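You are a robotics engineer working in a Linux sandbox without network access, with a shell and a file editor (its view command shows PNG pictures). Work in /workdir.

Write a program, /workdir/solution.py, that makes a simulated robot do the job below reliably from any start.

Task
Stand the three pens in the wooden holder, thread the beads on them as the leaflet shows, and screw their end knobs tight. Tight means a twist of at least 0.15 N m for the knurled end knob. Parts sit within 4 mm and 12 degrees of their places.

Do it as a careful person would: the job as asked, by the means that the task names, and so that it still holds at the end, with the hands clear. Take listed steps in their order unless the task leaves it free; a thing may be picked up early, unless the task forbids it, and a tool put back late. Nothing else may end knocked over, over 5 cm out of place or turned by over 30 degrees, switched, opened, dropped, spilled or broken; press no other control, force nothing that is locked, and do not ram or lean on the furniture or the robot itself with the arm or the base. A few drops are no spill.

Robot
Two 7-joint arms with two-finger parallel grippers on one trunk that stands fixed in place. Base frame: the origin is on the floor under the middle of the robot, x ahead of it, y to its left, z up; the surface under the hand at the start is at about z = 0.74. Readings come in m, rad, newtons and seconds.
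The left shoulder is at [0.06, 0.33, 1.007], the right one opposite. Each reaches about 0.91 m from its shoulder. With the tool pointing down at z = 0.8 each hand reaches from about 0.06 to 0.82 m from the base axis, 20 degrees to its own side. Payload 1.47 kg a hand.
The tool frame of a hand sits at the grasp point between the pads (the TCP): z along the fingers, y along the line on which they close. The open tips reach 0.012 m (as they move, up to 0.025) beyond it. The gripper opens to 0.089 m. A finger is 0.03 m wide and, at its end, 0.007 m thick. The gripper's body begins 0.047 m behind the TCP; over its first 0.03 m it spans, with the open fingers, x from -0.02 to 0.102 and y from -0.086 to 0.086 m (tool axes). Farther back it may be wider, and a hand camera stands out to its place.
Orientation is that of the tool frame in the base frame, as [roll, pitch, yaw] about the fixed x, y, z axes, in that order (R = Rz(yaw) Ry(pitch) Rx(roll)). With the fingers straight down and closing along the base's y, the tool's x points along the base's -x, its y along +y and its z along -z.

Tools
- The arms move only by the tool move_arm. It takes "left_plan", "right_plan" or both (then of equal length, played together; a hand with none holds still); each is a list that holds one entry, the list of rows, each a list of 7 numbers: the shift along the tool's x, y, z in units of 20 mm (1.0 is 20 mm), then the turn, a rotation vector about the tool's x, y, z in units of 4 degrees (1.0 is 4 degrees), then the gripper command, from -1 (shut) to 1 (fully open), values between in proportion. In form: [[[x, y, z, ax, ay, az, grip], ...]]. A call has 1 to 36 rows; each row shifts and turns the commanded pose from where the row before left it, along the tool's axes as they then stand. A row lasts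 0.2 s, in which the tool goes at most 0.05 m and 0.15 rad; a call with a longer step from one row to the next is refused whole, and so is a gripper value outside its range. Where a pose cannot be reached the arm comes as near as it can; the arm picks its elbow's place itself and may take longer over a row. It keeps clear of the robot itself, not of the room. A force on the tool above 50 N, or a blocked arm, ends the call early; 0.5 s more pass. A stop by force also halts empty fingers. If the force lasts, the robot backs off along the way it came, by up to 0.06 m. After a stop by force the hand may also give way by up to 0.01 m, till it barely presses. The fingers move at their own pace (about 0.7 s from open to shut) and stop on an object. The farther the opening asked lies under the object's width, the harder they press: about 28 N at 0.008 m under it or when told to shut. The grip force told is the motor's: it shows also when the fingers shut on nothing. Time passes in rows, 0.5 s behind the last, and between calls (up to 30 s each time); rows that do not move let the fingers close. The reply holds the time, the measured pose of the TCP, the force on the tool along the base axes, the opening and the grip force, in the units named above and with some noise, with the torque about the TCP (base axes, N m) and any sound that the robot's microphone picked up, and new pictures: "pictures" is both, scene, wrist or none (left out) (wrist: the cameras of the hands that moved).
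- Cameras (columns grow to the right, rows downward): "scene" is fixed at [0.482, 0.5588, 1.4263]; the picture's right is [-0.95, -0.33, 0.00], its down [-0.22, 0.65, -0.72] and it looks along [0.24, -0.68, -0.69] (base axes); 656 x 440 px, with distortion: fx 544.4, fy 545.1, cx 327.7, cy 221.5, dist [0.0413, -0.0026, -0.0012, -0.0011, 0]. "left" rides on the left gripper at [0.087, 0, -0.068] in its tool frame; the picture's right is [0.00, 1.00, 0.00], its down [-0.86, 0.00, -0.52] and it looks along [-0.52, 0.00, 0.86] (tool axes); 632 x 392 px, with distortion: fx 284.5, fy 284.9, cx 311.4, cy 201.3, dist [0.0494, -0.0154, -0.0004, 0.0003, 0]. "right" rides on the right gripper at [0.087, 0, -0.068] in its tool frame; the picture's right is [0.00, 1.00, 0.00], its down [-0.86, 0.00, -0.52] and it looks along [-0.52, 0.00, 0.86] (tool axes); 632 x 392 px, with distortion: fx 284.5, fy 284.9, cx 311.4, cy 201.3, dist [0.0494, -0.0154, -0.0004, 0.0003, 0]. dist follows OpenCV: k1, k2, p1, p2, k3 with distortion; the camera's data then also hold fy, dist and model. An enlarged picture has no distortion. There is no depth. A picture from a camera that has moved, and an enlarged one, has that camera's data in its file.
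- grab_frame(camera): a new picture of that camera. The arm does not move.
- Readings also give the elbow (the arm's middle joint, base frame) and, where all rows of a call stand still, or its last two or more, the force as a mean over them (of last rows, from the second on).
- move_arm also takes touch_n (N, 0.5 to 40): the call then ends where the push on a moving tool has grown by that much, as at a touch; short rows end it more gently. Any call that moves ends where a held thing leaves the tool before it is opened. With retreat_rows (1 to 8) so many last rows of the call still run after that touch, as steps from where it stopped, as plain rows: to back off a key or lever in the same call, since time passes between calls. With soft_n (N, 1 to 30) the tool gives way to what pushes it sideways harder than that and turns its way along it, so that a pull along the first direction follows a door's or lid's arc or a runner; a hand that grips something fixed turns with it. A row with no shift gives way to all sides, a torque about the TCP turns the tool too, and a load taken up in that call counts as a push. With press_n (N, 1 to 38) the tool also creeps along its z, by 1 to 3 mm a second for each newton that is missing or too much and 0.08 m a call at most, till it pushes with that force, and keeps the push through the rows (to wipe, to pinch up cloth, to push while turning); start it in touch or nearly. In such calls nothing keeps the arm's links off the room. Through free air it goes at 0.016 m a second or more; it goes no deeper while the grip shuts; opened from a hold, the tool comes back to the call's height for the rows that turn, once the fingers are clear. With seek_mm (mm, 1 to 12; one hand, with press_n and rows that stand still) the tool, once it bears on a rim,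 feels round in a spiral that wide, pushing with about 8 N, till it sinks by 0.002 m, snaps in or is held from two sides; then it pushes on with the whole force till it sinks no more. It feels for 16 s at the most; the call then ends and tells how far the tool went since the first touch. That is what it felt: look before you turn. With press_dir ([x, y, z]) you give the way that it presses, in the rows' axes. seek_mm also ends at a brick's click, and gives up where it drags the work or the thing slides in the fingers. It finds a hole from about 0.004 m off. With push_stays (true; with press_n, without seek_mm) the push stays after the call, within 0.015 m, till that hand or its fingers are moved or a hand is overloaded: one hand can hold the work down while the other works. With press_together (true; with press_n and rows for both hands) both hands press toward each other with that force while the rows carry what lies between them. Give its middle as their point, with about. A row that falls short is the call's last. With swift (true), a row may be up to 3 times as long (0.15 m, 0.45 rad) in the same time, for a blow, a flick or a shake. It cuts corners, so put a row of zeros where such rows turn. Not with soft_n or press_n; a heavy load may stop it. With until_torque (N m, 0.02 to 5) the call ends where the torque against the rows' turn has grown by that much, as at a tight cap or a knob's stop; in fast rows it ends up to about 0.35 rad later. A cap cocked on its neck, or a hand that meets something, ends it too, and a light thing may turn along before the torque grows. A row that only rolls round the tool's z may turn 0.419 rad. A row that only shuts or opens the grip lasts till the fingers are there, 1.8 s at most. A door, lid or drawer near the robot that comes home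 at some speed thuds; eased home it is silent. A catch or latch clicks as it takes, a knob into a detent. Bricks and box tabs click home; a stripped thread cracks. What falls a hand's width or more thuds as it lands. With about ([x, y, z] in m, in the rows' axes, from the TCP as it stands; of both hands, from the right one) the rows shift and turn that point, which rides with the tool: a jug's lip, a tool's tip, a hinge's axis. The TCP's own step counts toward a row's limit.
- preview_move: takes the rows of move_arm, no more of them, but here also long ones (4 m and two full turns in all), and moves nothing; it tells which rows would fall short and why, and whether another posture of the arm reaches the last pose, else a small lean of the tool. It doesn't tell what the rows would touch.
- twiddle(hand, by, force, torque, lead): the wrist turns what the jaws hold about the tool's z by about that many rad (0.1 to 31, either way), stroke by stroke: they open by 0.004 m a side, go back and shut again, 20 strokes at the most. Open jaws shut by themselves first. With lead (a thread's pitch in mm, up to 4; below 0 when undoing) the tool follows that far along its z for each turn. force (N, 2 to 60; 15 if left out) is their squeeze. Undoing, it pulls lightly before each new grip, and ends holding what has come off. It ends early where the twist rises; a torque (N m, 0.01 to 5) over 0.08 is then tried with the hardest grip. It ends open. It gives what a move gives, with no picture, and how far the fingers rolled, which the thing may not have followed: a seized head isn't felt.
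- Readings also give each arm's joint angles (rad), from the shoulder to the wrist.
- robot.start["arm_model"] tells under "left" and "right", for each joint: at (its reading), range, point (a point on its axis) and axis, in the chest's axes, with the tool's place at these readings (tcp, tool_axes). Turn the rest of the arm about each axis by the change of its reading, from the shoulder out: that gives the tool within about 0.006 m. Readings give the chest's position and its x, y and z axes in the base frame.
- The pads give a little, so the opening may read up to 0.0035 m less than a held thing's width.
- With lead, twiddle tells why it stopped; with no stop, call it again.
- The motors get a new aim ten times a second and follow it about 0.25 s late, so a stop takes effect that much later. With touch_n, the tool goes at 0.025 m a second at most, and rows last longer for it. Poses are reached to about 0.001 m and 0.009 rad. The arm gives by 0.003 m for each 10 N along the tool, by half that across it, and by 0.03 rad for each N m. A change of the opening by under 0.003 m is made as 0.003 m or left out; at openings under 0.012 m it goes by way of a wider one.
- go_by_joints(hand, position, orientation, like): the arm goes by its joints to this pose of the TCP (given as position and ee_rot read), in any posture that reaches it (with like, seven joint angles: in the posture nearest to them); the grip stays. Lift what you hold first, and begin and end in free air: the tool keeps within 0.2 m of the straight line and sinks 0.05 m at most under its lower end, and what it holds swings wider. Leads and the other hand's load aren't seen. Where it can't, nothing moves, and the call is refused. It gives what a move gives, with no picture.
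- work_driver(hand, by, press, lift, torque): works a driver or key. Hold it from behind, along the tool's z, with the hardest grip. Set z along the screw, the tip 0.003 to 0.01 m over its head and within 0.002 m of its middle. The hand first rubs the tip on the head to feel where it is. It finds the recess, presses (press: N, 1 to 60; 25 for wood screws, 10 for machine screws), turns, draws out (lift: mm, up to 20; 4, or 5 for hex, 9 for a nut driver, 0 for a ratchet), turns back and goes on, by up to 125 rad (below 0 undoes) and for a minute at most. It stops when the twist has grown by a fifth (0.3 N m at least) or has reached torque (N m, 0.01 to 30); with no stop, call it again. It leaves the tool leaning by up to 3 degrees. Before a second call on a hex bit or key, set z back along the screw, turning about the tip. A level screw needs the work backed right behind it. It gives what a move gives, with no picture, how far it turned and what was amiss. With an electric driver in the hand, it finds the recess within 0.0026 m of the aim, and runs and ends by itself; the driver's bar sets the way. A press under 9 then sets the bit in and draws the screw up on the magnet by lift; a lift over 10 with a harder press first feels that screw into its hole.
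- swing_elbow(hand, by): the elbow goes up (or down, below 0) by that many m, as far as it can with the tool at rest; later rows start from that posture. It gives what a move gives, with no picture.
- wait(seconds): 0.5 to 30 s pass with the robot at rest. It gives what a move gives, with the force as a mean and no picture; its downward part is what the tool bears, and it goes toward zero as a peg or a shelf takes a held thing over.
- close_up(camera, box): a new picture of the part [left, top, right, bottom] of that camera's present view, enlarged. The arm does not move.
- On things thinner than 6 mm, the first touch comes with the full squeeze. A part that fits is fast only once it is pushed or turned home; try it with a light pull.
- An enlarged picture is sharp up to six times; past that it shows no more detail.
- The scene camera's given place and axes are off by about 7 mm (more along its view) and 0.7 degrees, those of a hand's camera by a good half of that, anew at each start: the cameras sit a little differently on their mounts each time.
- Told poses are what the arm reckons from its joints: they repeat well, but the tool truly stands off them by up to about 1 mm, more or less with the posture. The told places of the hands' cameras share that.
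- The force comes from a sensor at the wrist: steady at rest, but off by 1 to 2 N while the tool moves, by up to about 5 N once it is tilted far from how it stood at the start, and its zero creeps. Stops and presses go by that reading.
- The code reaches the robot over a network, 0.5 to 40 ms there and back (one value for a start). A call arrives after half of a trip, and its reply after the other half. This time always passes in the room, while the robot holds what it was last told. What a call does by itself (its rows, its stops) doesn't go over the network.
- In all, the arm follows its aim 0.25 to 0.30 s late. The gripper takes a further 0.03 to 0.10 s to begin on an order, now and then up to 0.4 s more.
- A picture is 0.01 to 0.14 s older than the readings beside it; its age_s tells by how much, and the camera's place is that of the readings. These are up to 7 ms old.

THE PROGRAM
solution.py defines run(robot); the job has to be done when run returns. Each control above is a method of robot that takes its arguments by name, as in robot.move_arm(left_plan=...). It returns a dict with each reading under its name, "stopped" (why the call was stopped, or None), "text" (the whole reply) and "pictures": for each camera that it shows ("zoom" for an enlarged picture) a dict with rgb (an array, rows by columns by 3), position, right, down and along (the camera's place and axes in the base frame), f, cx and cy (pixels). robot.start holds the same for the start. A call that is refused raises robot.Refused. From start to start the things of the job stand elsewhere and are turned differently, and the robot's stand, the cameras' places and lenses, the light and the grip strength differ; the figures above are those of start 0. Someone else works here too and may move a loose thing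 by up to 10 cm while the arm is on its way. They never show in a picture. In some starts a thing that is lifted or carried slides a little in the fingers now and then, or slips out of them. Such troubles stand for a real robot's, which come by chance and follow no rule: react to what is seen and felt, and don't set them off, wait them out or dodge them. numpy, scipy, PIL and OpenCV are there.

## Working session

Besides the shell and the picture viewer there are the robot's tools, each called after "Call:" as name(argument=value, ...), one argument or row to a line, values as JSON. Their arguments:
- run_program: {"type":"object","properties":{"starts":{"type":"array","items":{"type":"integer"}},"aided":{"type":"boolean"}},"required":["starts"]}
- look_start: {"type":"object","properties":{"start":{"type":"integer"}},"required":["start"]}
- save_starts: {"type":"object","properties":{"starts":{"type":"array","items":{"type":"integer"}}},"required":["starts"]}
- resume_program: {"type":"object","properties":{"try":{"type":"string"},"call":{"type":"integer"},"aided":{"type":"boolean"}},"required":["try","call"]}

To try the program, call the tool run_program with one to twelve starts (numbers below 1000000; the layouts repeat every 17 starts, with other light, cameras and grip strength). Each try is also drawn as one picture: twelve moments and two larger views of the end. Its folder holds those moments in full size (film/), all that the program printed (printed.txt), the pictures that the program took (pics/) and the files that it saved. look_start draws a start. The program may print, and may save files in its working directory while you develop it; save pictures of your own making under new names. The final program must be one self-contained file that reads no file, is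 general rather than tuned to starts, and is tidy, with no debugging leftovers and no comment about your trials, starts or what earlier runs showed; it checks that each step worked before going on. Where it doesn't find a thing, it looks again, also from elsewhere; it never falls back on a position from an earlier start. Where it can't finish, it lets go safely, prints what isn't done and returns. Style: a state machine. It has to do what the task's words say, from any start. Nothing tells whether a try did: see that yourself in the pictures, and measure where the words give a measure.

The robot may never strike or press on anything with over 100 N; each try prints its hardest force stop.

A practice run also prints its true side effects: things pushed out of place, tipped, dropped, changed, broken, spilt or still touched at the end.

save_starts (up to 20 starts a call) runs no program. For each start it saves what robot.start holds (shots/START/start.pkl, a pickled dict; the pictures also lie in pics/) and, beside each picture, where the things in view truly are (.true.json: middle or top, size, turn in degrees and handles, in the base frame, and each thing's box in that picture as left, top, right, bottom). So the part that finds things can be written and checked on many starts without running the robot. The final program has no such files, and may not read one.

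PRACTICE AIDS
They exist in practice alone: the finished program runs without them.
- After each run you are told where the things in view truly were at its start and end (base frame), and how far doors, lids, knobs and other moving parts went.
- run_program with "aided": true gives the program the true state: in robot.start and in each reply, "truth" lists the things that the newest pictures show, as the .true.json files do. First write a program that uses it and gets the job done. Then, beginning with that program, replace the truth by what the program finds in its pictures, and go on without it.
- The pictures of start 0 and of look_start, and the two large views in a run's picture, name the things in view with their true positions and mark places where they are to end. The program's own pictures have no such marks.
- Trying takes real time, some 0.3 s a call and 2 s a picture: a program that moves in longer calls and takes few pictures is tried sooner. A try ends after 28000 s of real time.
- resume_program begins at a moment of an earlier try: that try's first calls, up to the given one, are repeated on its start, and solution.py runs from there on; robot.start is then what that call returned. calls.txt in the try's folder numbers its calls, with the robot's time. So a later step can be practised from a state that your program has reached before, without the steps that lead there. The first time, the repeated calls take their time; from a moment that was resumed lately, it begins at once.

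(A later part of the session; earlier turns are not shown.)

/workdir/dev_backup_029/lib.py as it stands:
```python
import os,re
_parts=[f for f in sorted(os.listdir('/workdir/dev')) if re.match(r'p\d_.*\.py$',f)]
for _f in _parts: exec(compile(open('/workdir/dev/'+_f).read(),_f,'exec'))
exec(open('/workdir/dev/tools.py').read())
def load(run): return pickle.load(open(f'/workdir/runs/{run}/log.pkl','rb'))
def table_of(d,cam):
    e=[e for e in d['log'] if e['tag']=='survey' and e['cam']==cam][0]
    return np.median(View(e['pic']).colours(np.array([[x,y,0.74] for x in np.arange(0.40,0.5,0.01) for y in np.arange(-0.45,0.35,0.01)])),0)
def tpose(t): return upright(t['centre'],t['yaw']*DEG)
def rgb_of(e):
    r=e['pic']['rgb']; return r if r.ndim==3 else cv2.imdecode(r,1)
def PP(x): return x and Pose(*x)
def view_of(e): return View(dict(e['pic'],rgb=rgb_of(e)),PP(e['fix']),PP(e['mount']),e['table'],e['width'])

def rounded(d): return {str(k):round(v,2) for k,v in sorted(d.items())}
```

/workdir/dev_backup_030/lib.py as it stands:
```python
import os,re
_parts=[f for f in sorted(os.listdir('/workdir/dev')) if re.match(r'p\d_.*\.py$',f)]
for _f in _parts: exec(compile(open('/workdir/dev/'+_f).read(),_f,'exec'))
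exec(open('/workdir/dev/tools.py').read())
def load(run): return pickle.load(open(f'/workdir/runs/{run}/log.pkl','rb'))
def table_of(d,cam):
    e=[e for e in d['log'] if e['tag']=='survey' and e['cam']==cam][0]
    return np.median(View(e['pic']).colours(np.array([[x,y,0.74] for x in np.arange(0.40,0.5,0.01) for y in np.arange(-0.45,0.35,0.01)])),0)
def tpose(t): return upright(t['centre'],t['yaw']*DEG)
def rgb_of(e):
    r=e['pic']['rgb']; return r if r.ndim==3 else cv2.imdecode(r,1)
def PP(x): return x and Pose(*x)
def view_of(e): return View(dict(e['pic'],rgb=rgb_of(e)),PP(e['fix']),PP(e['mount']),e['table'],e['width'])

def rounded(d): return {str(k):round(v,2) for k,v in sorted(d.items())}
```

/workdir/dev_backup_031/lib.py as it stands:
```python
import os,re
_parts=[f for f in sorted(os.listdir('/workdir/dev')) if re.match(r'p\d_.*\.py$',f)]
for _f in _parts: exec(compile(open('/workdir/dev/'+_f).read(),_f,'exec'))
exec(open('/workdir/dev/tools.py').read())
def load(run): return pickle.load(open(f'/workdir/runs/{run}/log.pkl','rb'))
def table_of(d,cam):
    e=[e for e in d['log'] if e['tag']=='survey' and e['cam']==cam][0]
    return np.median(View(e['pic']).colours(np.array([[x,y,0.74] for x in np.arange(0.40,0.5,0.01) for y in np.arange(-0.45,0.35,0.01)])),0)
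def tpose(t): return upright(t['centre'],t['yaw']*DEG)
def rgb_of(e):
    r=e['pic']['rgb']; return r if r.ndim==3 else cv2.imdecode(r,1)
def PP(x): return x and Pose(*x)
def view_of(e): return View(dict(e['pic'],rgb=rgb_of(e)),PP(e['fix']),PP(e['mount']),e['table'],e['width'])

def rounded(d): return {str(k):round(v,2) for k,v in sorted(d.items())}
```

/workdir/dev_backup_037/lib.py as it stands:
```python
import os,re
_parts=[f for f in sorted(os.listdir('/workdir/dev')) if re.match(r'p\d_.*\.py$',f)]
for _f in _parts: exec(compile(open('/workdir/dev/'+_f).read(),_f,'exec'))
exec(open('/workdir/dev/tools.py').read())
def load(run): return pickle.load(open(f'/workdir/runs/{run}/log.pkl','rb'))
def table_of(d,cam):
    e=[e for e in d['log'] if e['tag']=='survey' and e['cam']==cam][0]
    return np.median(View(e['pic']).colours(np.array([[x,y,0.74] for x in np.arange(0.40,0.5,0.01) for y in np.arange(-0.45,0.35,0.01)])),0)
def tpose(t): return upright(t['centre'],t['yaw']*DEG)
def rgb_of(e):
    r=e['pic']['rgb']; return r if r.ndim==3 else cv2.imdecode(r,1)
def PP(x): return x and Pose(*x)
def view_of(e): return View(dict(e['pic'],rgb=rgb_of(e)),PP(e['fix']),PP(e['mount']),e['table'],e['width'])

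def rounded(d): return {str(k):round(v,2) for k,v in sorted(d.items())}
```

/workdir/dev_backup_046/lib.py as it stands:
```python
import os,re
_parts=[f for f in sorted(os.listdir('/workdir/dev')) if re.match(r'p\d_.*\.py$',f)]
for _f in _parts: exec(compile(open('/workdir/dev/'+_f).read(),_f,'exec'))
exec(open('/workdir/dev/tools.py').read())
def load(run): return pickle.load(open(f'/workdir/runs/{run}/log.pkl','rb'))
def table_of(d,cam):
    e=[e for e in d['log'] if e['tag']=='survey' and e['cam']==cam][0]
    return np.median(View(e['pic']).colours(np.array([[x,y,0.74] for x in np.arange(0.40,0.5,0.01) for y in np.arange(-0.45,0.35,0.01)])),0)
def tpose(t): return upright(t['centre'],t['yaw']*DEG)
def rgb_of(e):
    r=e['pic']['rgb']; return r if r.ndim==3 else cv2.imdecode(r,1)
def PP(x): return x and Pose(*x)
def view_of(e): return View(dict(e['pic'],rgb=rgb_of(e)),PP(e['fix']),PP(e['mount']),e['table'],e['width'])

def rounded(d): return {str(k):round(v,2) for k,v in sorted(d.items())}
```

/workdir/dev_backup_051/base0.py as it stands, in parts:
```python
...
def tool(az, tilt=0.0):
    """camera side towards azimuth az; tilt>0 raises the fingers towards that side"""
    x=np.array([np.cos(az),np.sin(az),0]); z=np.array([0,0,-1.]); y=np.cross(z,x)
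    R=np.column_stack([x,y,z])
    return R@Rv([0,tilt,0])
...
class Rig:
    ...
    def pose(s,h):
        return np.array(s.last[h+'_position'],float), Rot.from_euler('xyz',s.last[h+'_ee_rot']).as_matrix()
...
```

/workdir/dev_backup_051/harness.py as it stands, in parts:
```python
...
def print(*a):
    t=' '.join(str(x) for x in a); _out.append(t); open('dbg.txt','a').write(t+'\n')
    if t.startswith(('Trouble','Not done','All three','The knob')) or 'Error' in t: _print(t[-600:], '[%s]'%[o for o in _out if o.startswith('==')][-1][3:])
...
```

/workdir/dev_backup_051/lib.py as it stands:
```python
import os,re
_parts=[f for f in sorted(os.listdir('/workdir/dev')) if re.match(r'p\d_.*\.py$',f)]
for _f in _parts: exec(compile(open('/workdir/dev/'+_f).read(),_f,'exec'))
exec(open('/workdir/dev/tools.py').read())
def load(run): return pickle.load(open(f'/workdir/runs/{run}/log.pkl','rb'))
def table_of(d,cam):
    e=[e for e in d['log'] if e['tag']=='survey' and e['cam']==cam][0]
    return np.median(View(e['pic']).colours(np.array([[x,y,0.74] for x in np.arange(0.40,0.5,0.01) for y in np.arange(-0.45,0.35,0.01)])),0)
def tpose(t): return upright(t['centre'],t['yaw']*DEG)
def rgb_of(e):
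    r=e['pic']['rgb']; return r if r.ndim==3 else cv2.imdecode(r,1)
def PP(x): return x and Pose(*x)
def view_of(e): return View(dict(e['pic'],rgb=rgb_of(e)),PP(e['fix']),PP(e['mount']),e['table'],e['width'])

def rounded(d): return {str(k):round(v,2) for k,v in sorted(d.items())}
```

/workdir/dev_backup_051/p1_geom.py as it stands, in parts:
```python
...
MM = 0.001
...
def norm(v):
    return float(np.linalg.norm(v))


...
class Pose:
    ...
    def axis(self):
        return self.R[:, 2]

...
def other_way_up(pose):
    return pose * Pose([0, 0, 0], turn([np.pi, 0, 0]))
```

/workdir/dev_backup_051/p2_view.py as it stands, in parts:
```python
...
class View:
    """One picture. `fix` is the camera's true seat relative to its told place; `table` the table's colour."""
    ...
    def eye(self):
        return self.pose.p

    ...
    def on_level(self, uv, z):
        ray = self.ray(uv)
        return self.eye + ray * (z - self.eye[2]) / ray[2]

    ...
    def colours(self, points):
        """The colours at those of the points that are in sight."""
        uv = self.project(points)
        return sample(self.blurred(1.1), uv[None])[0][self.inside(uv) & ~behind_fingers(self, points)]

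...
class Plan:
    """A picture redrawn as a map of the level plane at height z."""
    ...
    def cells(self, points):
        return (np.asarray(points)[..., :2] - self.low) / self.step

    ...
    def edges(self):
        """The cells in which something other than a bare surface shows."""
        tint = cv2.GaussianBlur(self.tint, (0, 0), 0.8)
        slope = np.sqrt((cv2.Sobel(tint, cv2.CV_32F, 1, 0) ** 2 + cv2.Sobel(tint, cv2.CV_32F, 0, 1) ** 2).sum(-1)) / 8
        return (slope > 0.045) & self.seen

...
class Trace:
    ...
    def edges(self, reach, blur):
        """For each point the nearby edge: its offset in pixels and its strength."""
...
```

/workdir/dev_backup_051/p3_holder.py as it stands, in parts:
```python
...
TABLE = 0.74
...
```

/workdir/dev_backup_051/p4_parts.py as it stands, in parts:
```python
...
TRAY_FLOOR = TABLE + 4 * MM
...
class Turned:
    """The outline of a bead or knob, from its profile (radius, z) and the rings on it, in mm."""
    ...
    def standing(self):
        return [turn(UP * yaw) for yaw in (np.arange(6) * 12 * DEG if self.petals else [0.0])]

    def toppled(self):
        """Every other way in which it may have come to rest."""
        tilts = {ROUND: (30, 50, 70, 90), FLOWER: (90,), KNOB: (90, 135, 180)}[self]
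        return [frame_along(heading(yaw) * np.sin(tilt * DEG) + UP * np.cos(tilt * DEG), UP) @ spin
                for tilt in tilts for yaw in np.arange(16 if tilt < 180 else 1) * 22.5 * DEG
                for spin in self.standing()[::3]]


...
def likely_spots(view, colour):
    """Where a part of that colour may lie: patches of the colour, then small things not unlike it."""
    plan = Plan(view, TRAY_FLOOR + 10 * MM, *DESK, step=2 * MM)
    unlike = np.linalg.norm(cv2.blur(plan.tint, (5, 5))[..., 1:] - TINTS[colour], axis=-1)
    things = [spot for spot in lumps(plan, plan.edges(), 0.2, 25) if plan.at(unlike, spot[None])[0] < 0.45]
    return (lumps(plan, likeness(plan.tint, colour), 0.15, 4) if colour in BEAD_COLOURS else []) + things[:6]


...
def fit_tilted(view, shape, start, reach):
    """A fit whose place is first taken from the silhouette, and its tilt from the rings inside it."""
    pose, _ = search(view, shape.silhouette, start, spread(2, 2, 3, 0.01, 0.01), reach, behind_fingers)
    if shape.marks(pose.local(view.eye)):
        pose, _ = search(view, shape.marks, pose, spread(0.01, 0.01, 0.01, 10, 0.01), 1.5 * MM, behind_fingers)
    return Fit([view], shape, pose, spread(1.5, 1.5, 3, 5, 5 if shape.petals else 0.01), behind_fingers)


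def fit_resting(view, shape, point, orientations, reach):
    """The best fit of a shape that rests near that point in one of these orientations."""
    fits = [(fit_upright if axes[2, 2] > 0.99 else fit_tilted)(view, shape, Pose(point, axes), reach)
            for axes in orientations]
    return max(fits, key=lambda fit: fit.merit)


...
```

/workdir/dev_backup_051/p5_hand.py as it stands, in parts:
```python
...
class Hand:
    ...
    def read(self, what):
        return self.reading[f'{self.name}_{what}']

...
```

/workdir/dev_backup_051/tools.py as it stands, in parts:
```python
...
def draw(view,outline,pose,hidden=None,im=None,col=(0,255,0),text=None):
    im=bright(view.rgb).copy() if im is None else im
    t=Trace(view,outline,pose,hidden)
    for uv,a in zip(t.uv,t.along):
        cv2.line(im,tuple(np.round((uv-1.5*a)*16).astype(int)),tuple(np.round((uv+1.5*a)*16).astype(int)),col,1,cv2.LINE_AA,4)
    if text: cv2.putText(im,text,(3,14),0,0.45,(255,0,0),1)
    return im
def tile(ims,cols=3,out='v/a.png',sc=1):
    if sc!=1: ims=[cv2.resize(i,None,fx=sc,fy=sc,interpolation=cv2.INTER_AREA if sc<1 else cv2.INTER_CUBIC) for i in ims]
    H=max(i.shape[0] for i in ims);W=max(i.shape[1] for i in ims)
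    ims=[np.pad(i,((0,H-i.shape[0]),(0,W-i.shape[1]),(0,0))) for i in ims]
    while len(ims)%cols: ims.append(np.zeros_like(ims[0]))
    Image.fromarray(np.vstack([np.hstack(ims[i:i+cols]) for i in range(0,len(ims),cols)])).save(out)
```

View /workdir/v/a.png

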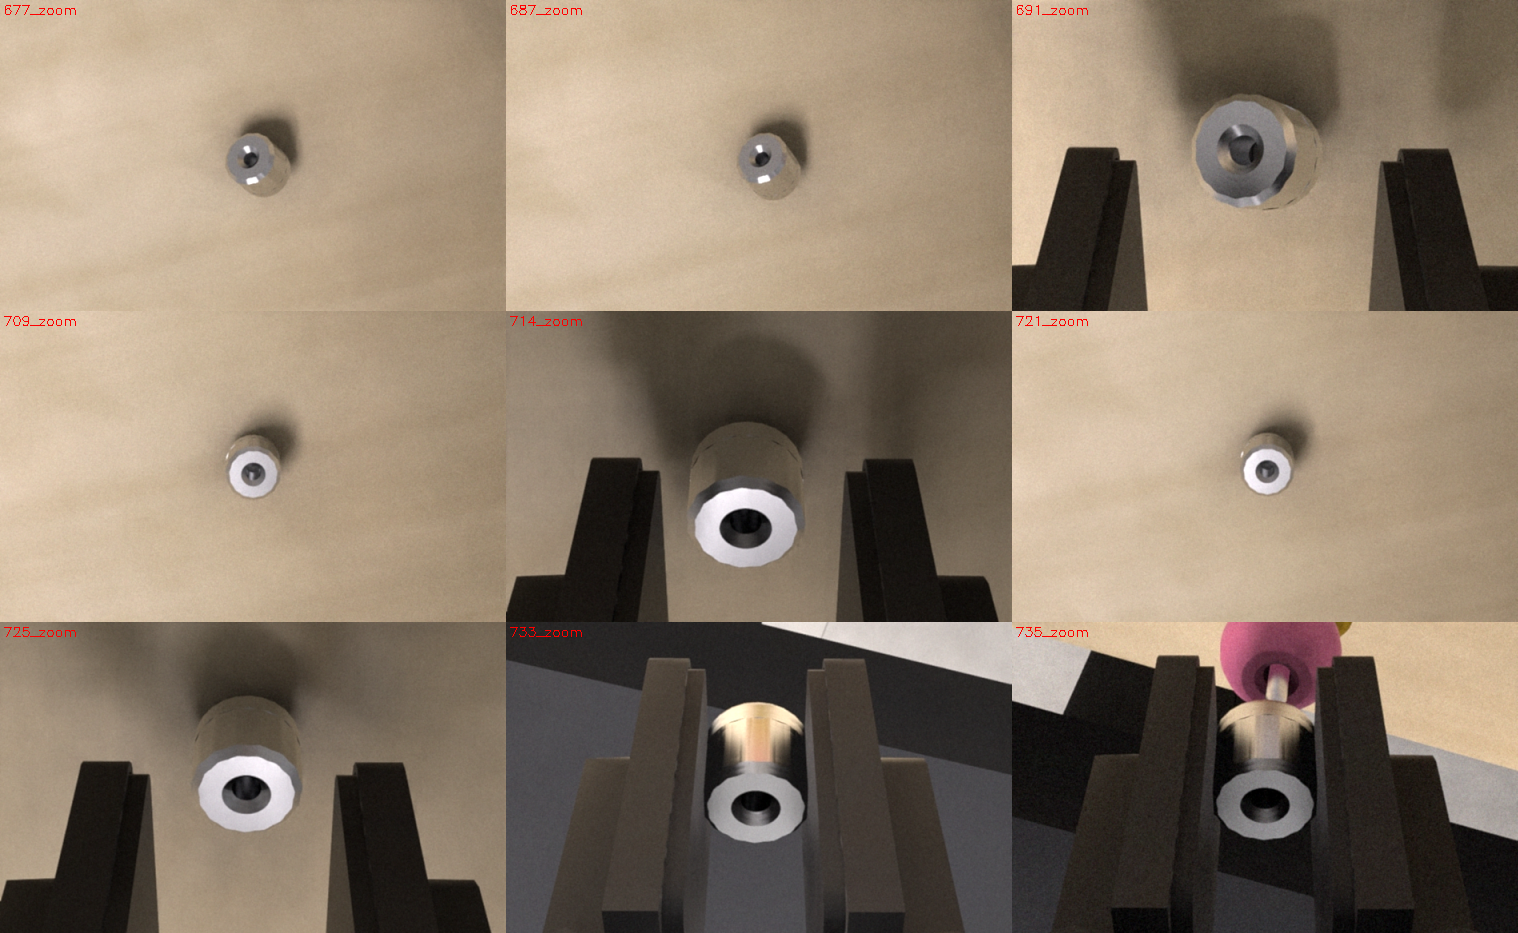

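```bash
cd /workdir && cat > dev/u1.py <<'EOF'
exec(open('/workdir/dev/lib.py').read())
def pic(run,name,w=0.02):
    j=json.load(open(f'/workdir/runs/{run}/pics/{name}.json')); j['rgb']=np.array(Image.open(f'/workdir/runs/{run}/pics/{name}.png').convert('RGB'))
    return View(j,opening=w)
OLD=KNOB
KNOB=Turned([(6.3, -8), (6.9, -7.4), (6.9, 2.85), (6.7, 4.05), (2.96, 8)],
              [('flat', 2.96, 8, 70), ('shoulder', 6.7, 4.05, 45),('foot',6.1,-8,75),('mouth',3.05,-8,70),('bore',1.7,-6.7,35)])
ims=[]
for name,w in (('677_zoom',.02),('687_zoom',.02),('691_zoom',.026),('709_zoom',.02),('712_zoom',.02),('714_zoom',.02),('721_zoom',.02),('723_zoom',.02),('725_zoom',.02)):
    v=pic('051_start3024',name,w); p=v.on_level(v.size/2,TABLE+0.008)
    res=[]
    for lab,ori in (('up',KNOB.standing()),('top',KNOB.toppled())):
        f=fit_resting(v,KNOB,p,ori,13*MM); res.append(f)
        print(name,lab,round(f.match,2),round(f.score),round(f.merit),f.pose.p,f.pose.axis,rounded(f.support))
    f=max(res,key=lambda f:f.merit)
    ims.append(draw(v,KNOB,f.pose,behind_fingers,text=name))
tile(ims,3,sc=0.8)
EOF
python dev/u1.py
```

```text
677_zoom up 0.4 36 6 [0.398 0.15  0.747] [0.007 0.003 1.   ] {'flat': 0.29, 'rim': 0.42, 'shoulder': 0.48}
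677_zoom top 0.71 79 40 [0.394 0.15  0.747] [-0.702 -0.191 -0.686] {'bore': 0.77, 'foot': 0.74, 'mouth': 0.94, 'rim': 0.82}
687_zoom up 0.38 34 5 [0.4   0.151 0.748] [0.002 0.004 1.   ] {'flat': 0.33, 'rim': 0.48, 'shoulder': 0.47}
687_zoom top 0.75 68 38 [0.394 0.149 0.747] [-0.704 -0.197 -0.682] {'foot': 0.76, 'mouth': 0.9, 'rim': 0.83}
691_zoom up 0.25 22 1 [0.395 0.151 0.748] [-0.001  0.004  1.   ] {'flat': 0.44, 'rim': 0.44, 'shoulder': 0.32}
691_zoom top 0.7 76 37 [0.394 0.15  0.748] [-0.685 -0.199 -0.701] {'bore': 0.4, 'foot': 0.46, 'mouth': 0.88, 'rim': 0.78}
709_zoom up 0.84 76 54 [0.373 0.173 0.745] [ 0.034 -0.001  0.999] {'flat': 0.73, 'rim': 0.77, 'shoulder': 0.71}
709_zoom top 0.72 79 41 [0.374 0.173 0.746] [ 0.029 -0.014 -0.999] {'bore': 0.58, 'foot': 0.89, 'mouth': 0.99, 'rim': 0.9}
712_zoom up 0.74 66 36 [0.373 0.171 0.743] [ 0.007 -0.008  1.   ] {'flat': 0.36, 'rim': 0.51, 'shoulder': 0.51}
712_zoom top 0.74 81 44 [0.374 0.172 0.747] [ 0.007  0.036 -0.999] {'bore': 0.48, 'foot': 0.55, 'mouth': 0.99, 'rim': 0.75}
714_zoom up 0.52 46 12 [0.373 0.173 0.751] [0.025 0.006 1.   ] {'flat': 0.19, 'rim': 0.67, 'shoulder': 0.53}
714_zoom top 0.8 72 46 [0.373 0.172 0.748] [ 0.032 -0.016 -0.999] {'foot': 0.73, 'mouth': 0.96, 'rim': 0.61}
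721_zoom up 0.86 77 57 [0.373 0.173 0.745] [ 0.028 -0.     1.   ] {'flat': 0.65, 'rim': 0.76, 'shoulder': 0.66}
721_zoom top 0.74 81 44 [0.374 0.173 0.746] [ 0.032 -0.014 -0.999] {'bore': 0.46, 'foot': 0.89, 'mouth': 0.97, 'rim': 0.88}
723_zoom up 0.78 70 42 [0.372 0.169 0.754] [ 0.01  -0.011  1.   ] {'flat': 0.98, 'rim': 0.64, 'shoulder': 0.51}
723_zoom top 0.77 85 50 [0.371 0.17  0.748] [-0.025  0.03  -0.999] {'bore': 0.52, 'foot': 0.4, 'mouth': 0.99, 'rim': 0.84}
725_zoom up 0.52 47 13 [0.371 0.171 0.75 ] [-0.012 -0.018  1.   ] {'flat': 0.23, 'rim': 0.68, 'shoulder': 0.52}
725_zoom top 0.79 71 45 [0.372 0.171 0.747] [ 0.015 -0.038 -0.999] {'foot': 0.81, 'mouth': 0.85, 'rim': 0.55}
```

View /workdir/v/a.png

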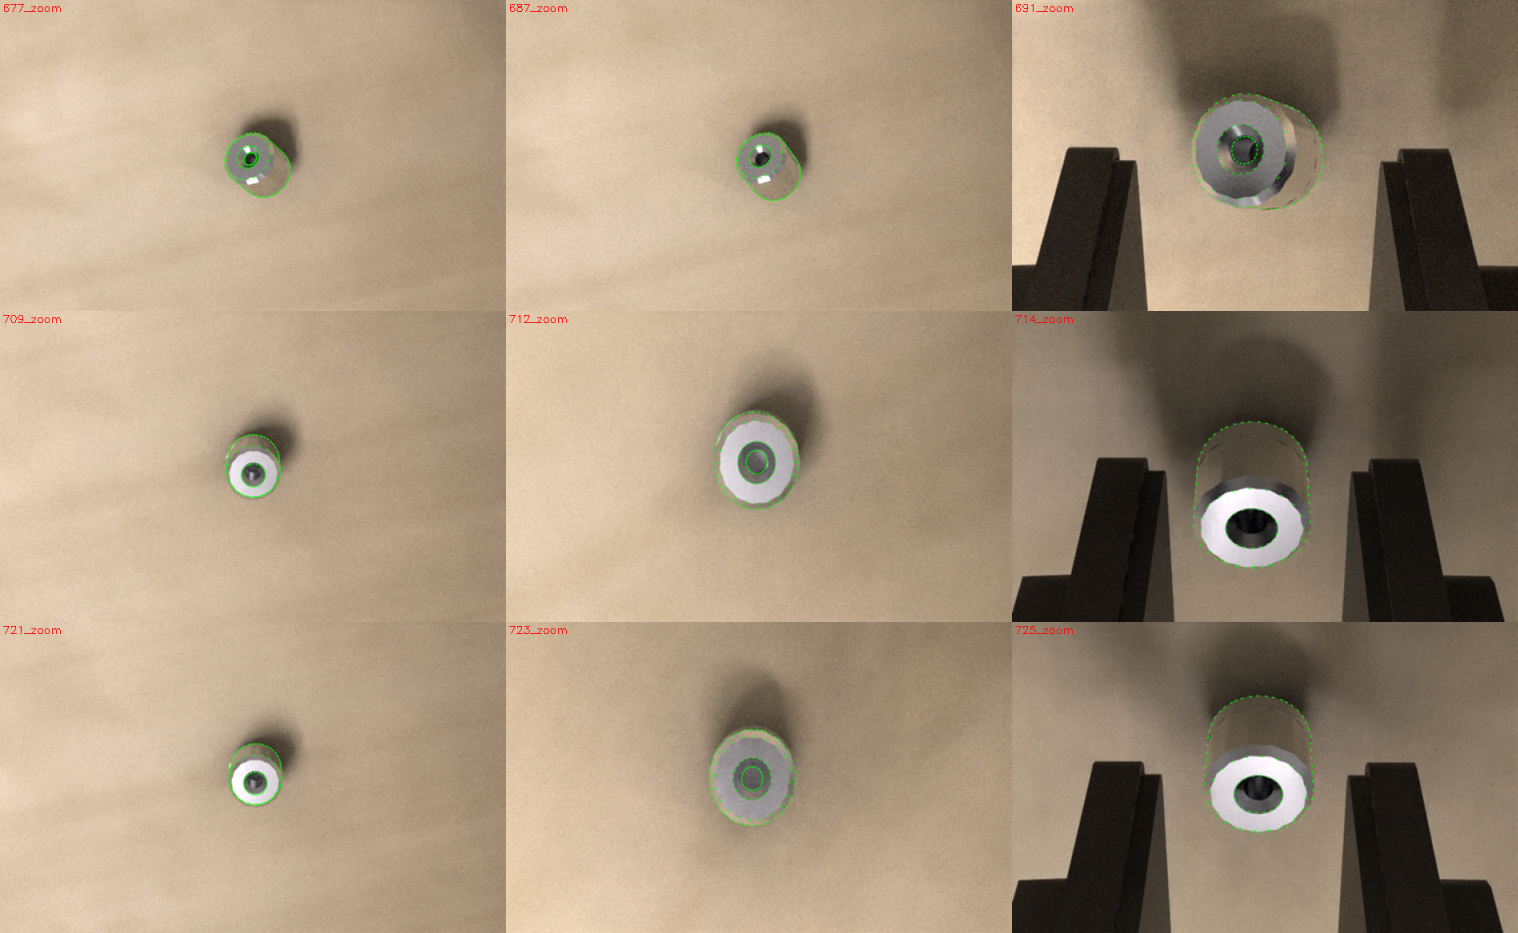

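```bash
cd /workdir && P=runs/051_start3024/pics; ls $P | grep png | awk -F_ '$1>=835' | tr '\n' ' '; python tile.py v/a.png 2 1.1 $P/846_left.png $P/902_left.png $P/959_right.png $P/845_zoom.png 2>&1 | tail -1; cat dev/p3_holder.py | sed -n 1,20p
```

```text
835_zoom.png 836_left.png 837_zoom.png 838_zoom.png 839_zoom.png 840_zoom.png 841_zoom.png 842_zoom.png 845_zoom.png 846_left.png 847_zoom.png 848_zoom.png 849_zoom.png 851_zoom.png 852_zoom.png 853_zoom.png 854_zoom.png 855_left.png 856_zoom.png 857_zoom.png 858_zoom.png 859_zoom.png 860_zoom.png 864_zoom.png 865_zoom.png 866_zoom.png 867_right.png 868_zoom.png 869_zoom.png 870_zoom.png 871_zoom.png 875_zoom.png 876_zoom.png 877_zoom.png 878_zoom.png 879_left.png 880_zoom.png 881_zoom.png 882_zoom.png 886_zoom.png 887_zoom.png 888_zoom.png 889_zoom.png 890_right.png 891_zoom.png 892_zoom.png 893_zoom.png 894_zoom.png 895_zoom.png 896_zoom.png 901_zoom.png 902_left.png 903_zoom.png 904_zoom.png 905_zoom.png 906_zoom.png 907_zoom.png 911_zoom.png 912_zoom.png 913_zoom.png 914_zoom.png 915_right.png 916_zoom.png 917_zoom.png 918_zoom.png 922_zoom.png 923_left.png 924_zoom.png 925_zoom.png 926_zoom.png 927_zoom.png 928_zoom.png 929_zoom.png 933_zoom.png 934_right.png 935_zoom.png 936_zoom.png 937_zoom.png 938_zoom.png 943_zoom.png 944_zoom.png 945_zoom.png 946_left.png 947_zoom.png 948_zoom.png 949_zoom.png 950_zoom.png 951_zoom.png 952_zoom.png 956_zoom.png 957_zoom.png 958_zoom.png 959_right.png 960_zoom.png 961_zoom.png 962_zoom.png 963_zoom.png 964_zoom.png 968_zoom.png 969_zoom.png 970_zoom.png 971_zoom.png 972_left.png 973_zoom.png 974_zoom.png 975_zoom.png 976_zoom.png 977_zoom.png 978_zoom.png 982_zoom.png 983_zoom.png 984_zoom.png 985_zoom.png 986_right.png 987_zoom.png 988_zoom.png 989_zoom.png 990_zoom.png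 991_zoom.png 992_zoom.png 

# ------------------------------------------------------------------ the holder
# Its pose is the middle of its top, with x along the row of holes.

TABLE = 0.74
HOLDER_SIZE = np.array([170, 75, 42]) * MM
HOLDER_TOP = TABLE + HOLDER_SIZE[2]
HOLES = {k: np.array([k * 56 * MM, 0.0, -1.2 * MM]) for k in (-1, 0, 1)}
DESK = np.array([0.28, -0.56]), np.array([0.95, 0.55])      # the part of the room that is mapped

TINTS = {'table': (0.0, 0.0), 'wood': (0.19, 0.28), 'grey': (-0.1, -0.21), 'white': (-0.06, -0.15),
         'pink': (0.5, -0.14), 'teal': (-1.2, -0.62), 'purple': (0.34, -0.67), 'red': (1.1, 0.26),
         'orange': (0.52, 0.81), 'yellow': (0.12, 1.15), 'green': (-0.7, 0.17), 'blue': (-0.62, -0.82)}


def likeness(tint, colour):
    """From 0 to 1: how much these tints look like that colour, in light or in shade."""
    wanted = np.array(TINTS[colour], np.float32)
    size = norm(wanted)
```

View /workdir/v/a.png

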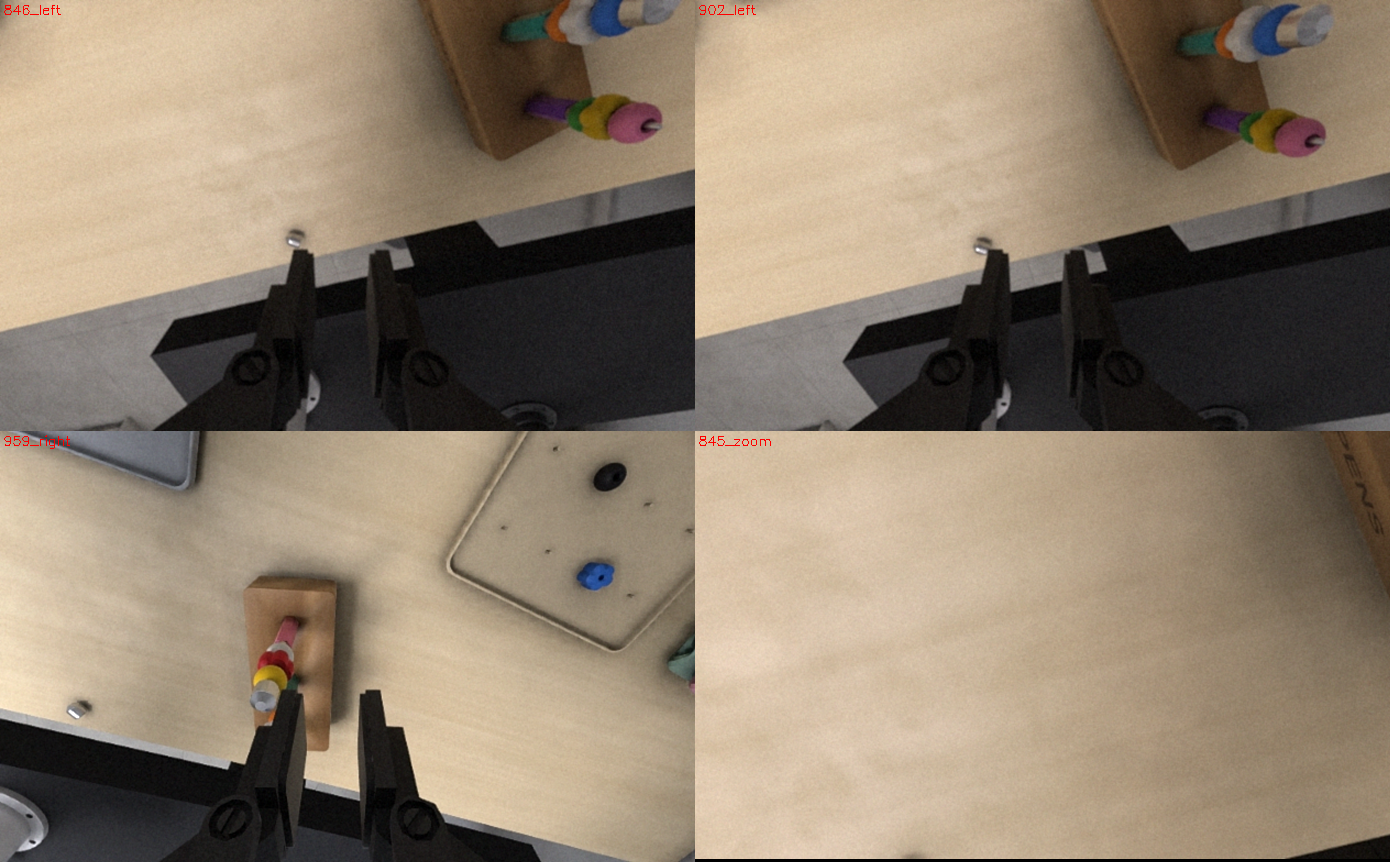

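```bash
cd /workdir && cat > dev/u2.py <<'EOF'
exec(open('/workdir/dev/lib.py').read())
def pic(run,name,w=0.02):
    j=json.load(open(f'/workdir/runs/{run}/pics/{name}.json')); j['rgb']=np.array(Image.open(f'/workdir/runs/{run}/pics/{name}.png').convert('RGB'))
    v=View(j,opening=w); patch = np.mgrid[0.32:0.5:0.01, -0.3:0.3:0.01, TABLE:1].reshape(3, -1).T
    v.table=np.median(v.colours(patch),0); return v
v=pic('051_start3024','959_right'); print(v.on_level([71,253],TABLE+0.007), v.on_level([71,268],TABLE))
v=pic('051_start3024','846_left'); print(v.on_level([268,217],TABLE+0.007), v.on_level([200,255],TABLE))
DESK=np.array([0.24,-0.56]),np.array([0.95,0.55])
def within_reach(p): return 0.26<p[0]<0.88 and abs(p[1])<0.475
ims=[]
for n in ('836_left','846_left','902_left','959_right','915_right','972_left'):
    v=pic('051_start3024',n); print(n,np.array(likely_spots(v,'grey'))[:,:2].tolist() if likely_spots(v,'grey') else None)
    plan = Plan(v, TRAY_FLOOR + 10 * MM, *DESK, step=2 * MM)
    im=np.zeros(plan.seen.shape+(3,),np.uint8); im[plan.seen]=90; im[plan.edges()]=255
    for s in likely_spots(v,'grey'): cv2.circle(im,tuple(int(a) for a in plan.cells(s)),9,(255,0,0),1)
    ims.append(im)
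tile(ims,3,sc=1)
EOF
python dev/u2.py
```

```text
[0.28  0.233 0.747] [0.248 0.238 0.74 ]
[0.286 0.223 0.747] [0.253 0.326 0.74 ]
836_left [[0.314, 0.256], [0.352, 0.21399999999999997], [0.544, 0.136], [0.27999999999999997, 0.11199999999999999], [0.33399999999999996, 0.134], [0.402, 0.05399999999999994]]
846_left [[0.292, 0.21999999999999997], [0.442, 0.06399999999999995], [0.31, -0.11000000000000004], [0.396, -0.08000000000000007], [0.524, 0.358], [0.264, 0.29399999999999993]]
902_left [[0.292, 0.21999999999999997], [0.306, -0.09600000000000003], [0.434, 0.061999999999999944], [0.264, 0.47], [0.266, 0.47], [0.45399999999999996, 0.06799999999999995]]
959_right [[0.5660000000000001, 0.134], [0.29, 0.22599999999999998], [0.292, 0.22599999999999998], [0.65, -0.16600000000000004], [0.524, -0.35400000000000004], [0.534, -0.26600000000000007]]
915_right [[0.524, -0.3500000000000001], [0.526, -0.3340000000000001]]
972_left [[0.628, 0.264], [0.542, 0.2759999999999999], [0.876, 0.05399999999999994], [0.542, 0.244], [0.6819999999999999, 0.16999999999999993], [0.848, 0.03799999999999992]]
```

View /workdir/v/a.png

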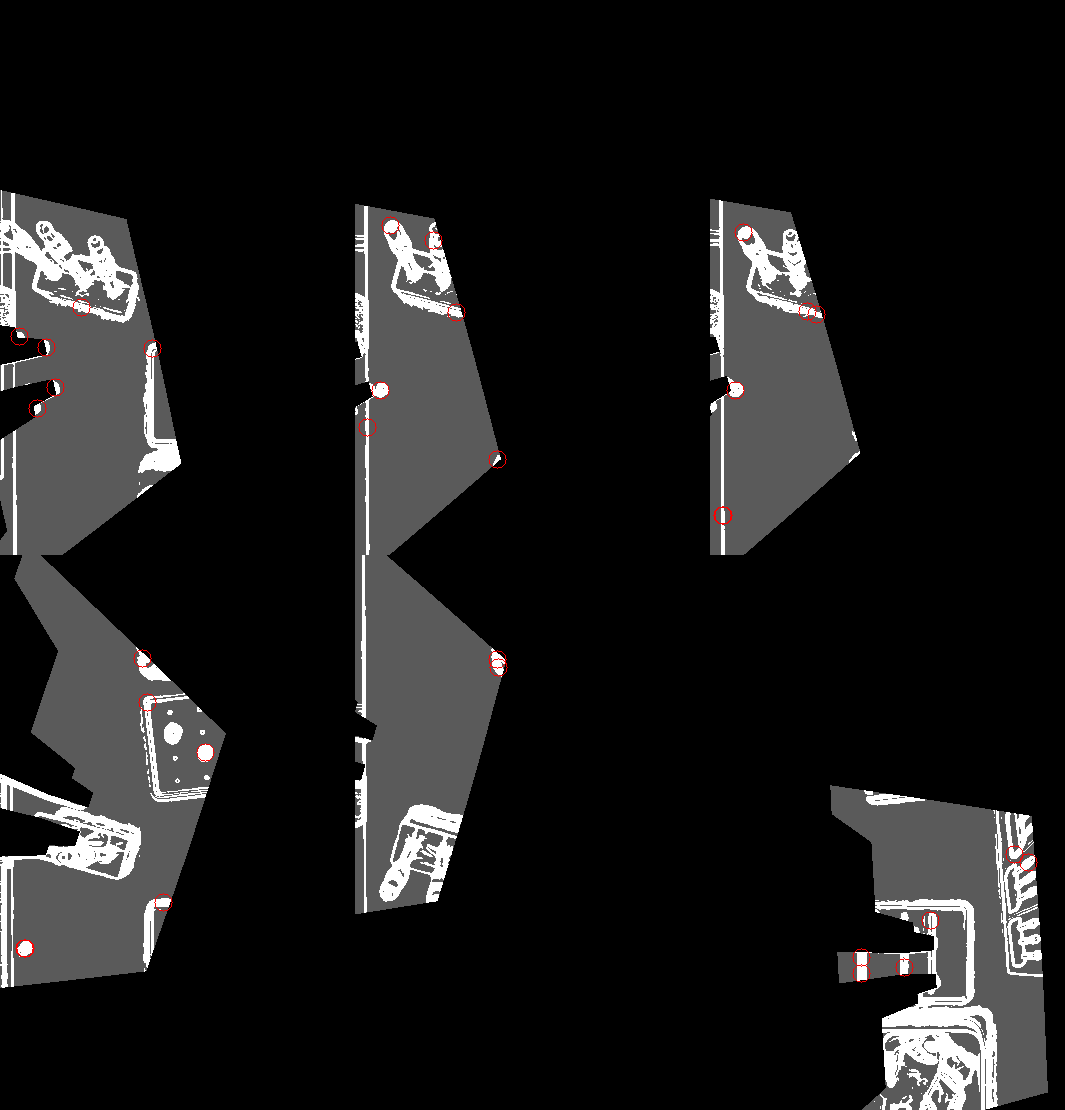

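```bash
cd /workdir && ls -la runs/*/log.pkl | awk '{print $5, $9}' | tail -40; cat > dev/u3.py <<'EOF'
exec(open('/workdir/dev/lib.py').read())
KNOB=Turned([(6.3, -8), (6.9, -7.4), (6.9, 2.85), (6.7, 4.05), (2.96, 8)],
              [('flat', 2.96, 8, 70), ('shoulder', 6.7, 4.05, 45),('foot',6.1,-8,75),('mouth',3.05,-8,70)])
rows=[]
for run in sorted(glob.glob('/workdir/runs/0[345]*/log.pkl')):
    try: d=pickle.load(open(run,'rb'))
    except Exception: continue
    prev=None
    for e in d['log']:
        if not (e['part'] or '').startswith('knob'): continue
        if e['tag'].endswith('measure_turned') and e['held']:
            v=view_of(e); was=v.tool*PP(e['held'])
            a=fit_tilted(v,KNOB,was,8*MM); b=fit_tilted(v,KNOB,other_way_up(was),8*MM)
            rows.append(('held',run.split('/')[-2],e['n'],round(a.match,2),round(a.score),round(a.merit),round(b.match,2),round(b.score),round(b.merit)))
        if e['tag'].endswith('refit_turned') and e['pose']:
            v=view_of(e); p=PP(e['pose'])
            if p.axis[2]>0.9 and v.eye[2]-p.p[2]<0.125 and norm((v.tool.p-p.p)[:2])<0.02:
                a=fit_resting(v,KNOB,p.p,[p.R],4*MM); b=fit_resting(v,KNOB,p.p,[other_way_up(p).R],4*MM)
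                rows.append(('table',run.split('/')[-2],e['n'],round(a.match,2),round(a.score),round(a.merit),round(b.match,2),round(b.score),round(b.merit)))
for k in ('held','table'):
    r=[x for x in rows if x[0]==k]; r.sort(key=lambda x:-(x[8]+.1)/(x[5]+.1)); print(k,len(r))
    for x in r[:10]: print(x)
EOF
time python dev/u3.py
```

```text
16744861 runs/030_start22/log.pkl
15415043 runs/030_start24/log.pkl
16361292 runs/030_start26/log.pkl
14660853 runs/030_start27/log.pkl
16392320 runs/030_start29/log.pkl
16634342 runs/030_start31/log.pkl
6766261 runs/030_start32/log.pkl
2492624 runs/030_start40/log.pkl
18219282 runs/031_start25/log.pkl
15909824 runs/031_start27/log.pkl
18220777 runs/031_start32/log.pkl
16986804 runs/031_start33/log.pkl
17347757 runs/031_start40/log.pkl
14402914 runs/031_start46/log.pkl
30714932 runs/032_start21/log.pkl
6861959 runs/033_start20/log.pkl
7309527 runs/033_start33/log.pkl
6601008 runs/033_start46/log.pkl
25998613 runs/034_start21/log.pkl
19253026 runs/035_start28/log.pkl
23940291 runs/036_start28/log.pkl
36150931 runs/038_start12/log.pkl
1500564 runs/039_start12/log.pkl
2641249 runs/040_start12/log.pkl
3160413 runs/041_start12/log.pkl
3236653 runs/042_start12/log.pkl
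3596627 runs/043_start12/log.pkl
4359079 runs/044_start12/log.pkl
4520317 runs/045_start12/log.pkl
7316121 runs/047_start2018/log.pkl
7351882 runs/048_start17/log.pkl
7841501 runs/048_start18/log.pkl
8291089 runs/048_start2018/log.pkl
6728605 runs/048_start28/log.pkl
9863149 runs/049_start22/log.pkl
8756713 runs/049_start29/log.pkl
8501341 runs/050_start24/log.pkl
6222629 runs/054_start4/log.pkl
1535045 runs/055_start4/log.pkl
1513730 runs/056_start4/log.pkl
held 108
('held', '031_start33', 496, 0.7, 41, 20, 0.42, 25, 4)
('held', '031_start33', 498, 0.75, 44, 25, 0.39, 24, 4)
('held', '030_start24', 610, 0.68, 43, 20, 0.33, 23, 3)
('held', '030_start31', 392, 0.72, 42, 22, 0.35, 22, 3)
('held', '030_start31', 502, 0.78, 45, 28, 0.35, 22, 3)
('held', '031_start46', 507, 0.78, 45, 28, 0.37, 23, 3)
('held', '030_start19', 572, 0.86, 39, 29, 0.34, 22, 3)
('held', '030_start18', 596, 0.69, 43, 20, 0.33, 21, 2)
('held', '030_start17', 608, 0.89, 41, 32, 0.35, 22, 3)
('held', '030_start22', 405, 0.9, 40, 32, 0.38, 23, 3)
table 67
('table', '030_start19', 401, 0.12, 10, 0, 0.15, 13, 0)
('table', '030_start22', 505, 0.05, 5, 0, 0.07, 7, 0)
('table', '034_start21', 690, 0.13, 12, 0, 0.14, 10, 0)
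('table', '030_start20', 629, 0.65, 59, 25, 0.52, 47, 13)
('table', '034_start21', 718, 0.52, 47, 13, 0.4, 36, 6)
('table', '030_start27', 374, 0.69, 62, 29, 0.53, 47, 13)
('table', '038_start12', 1233, 0.8, 72, 46, 0.61, 54, 20)
('table', '030_start27', 482, 0.73, 66, 35, 0.55, 49, 15)
('table', '030_start22', 514, 0.55, 50, 15, 0.41, 37, 6)
('table', '031_start33', 488, 0.55, 50, 15, 0.41, 37, 6)
real	0m8.984s
user	0m8.564s
sys	0m0.523s
```

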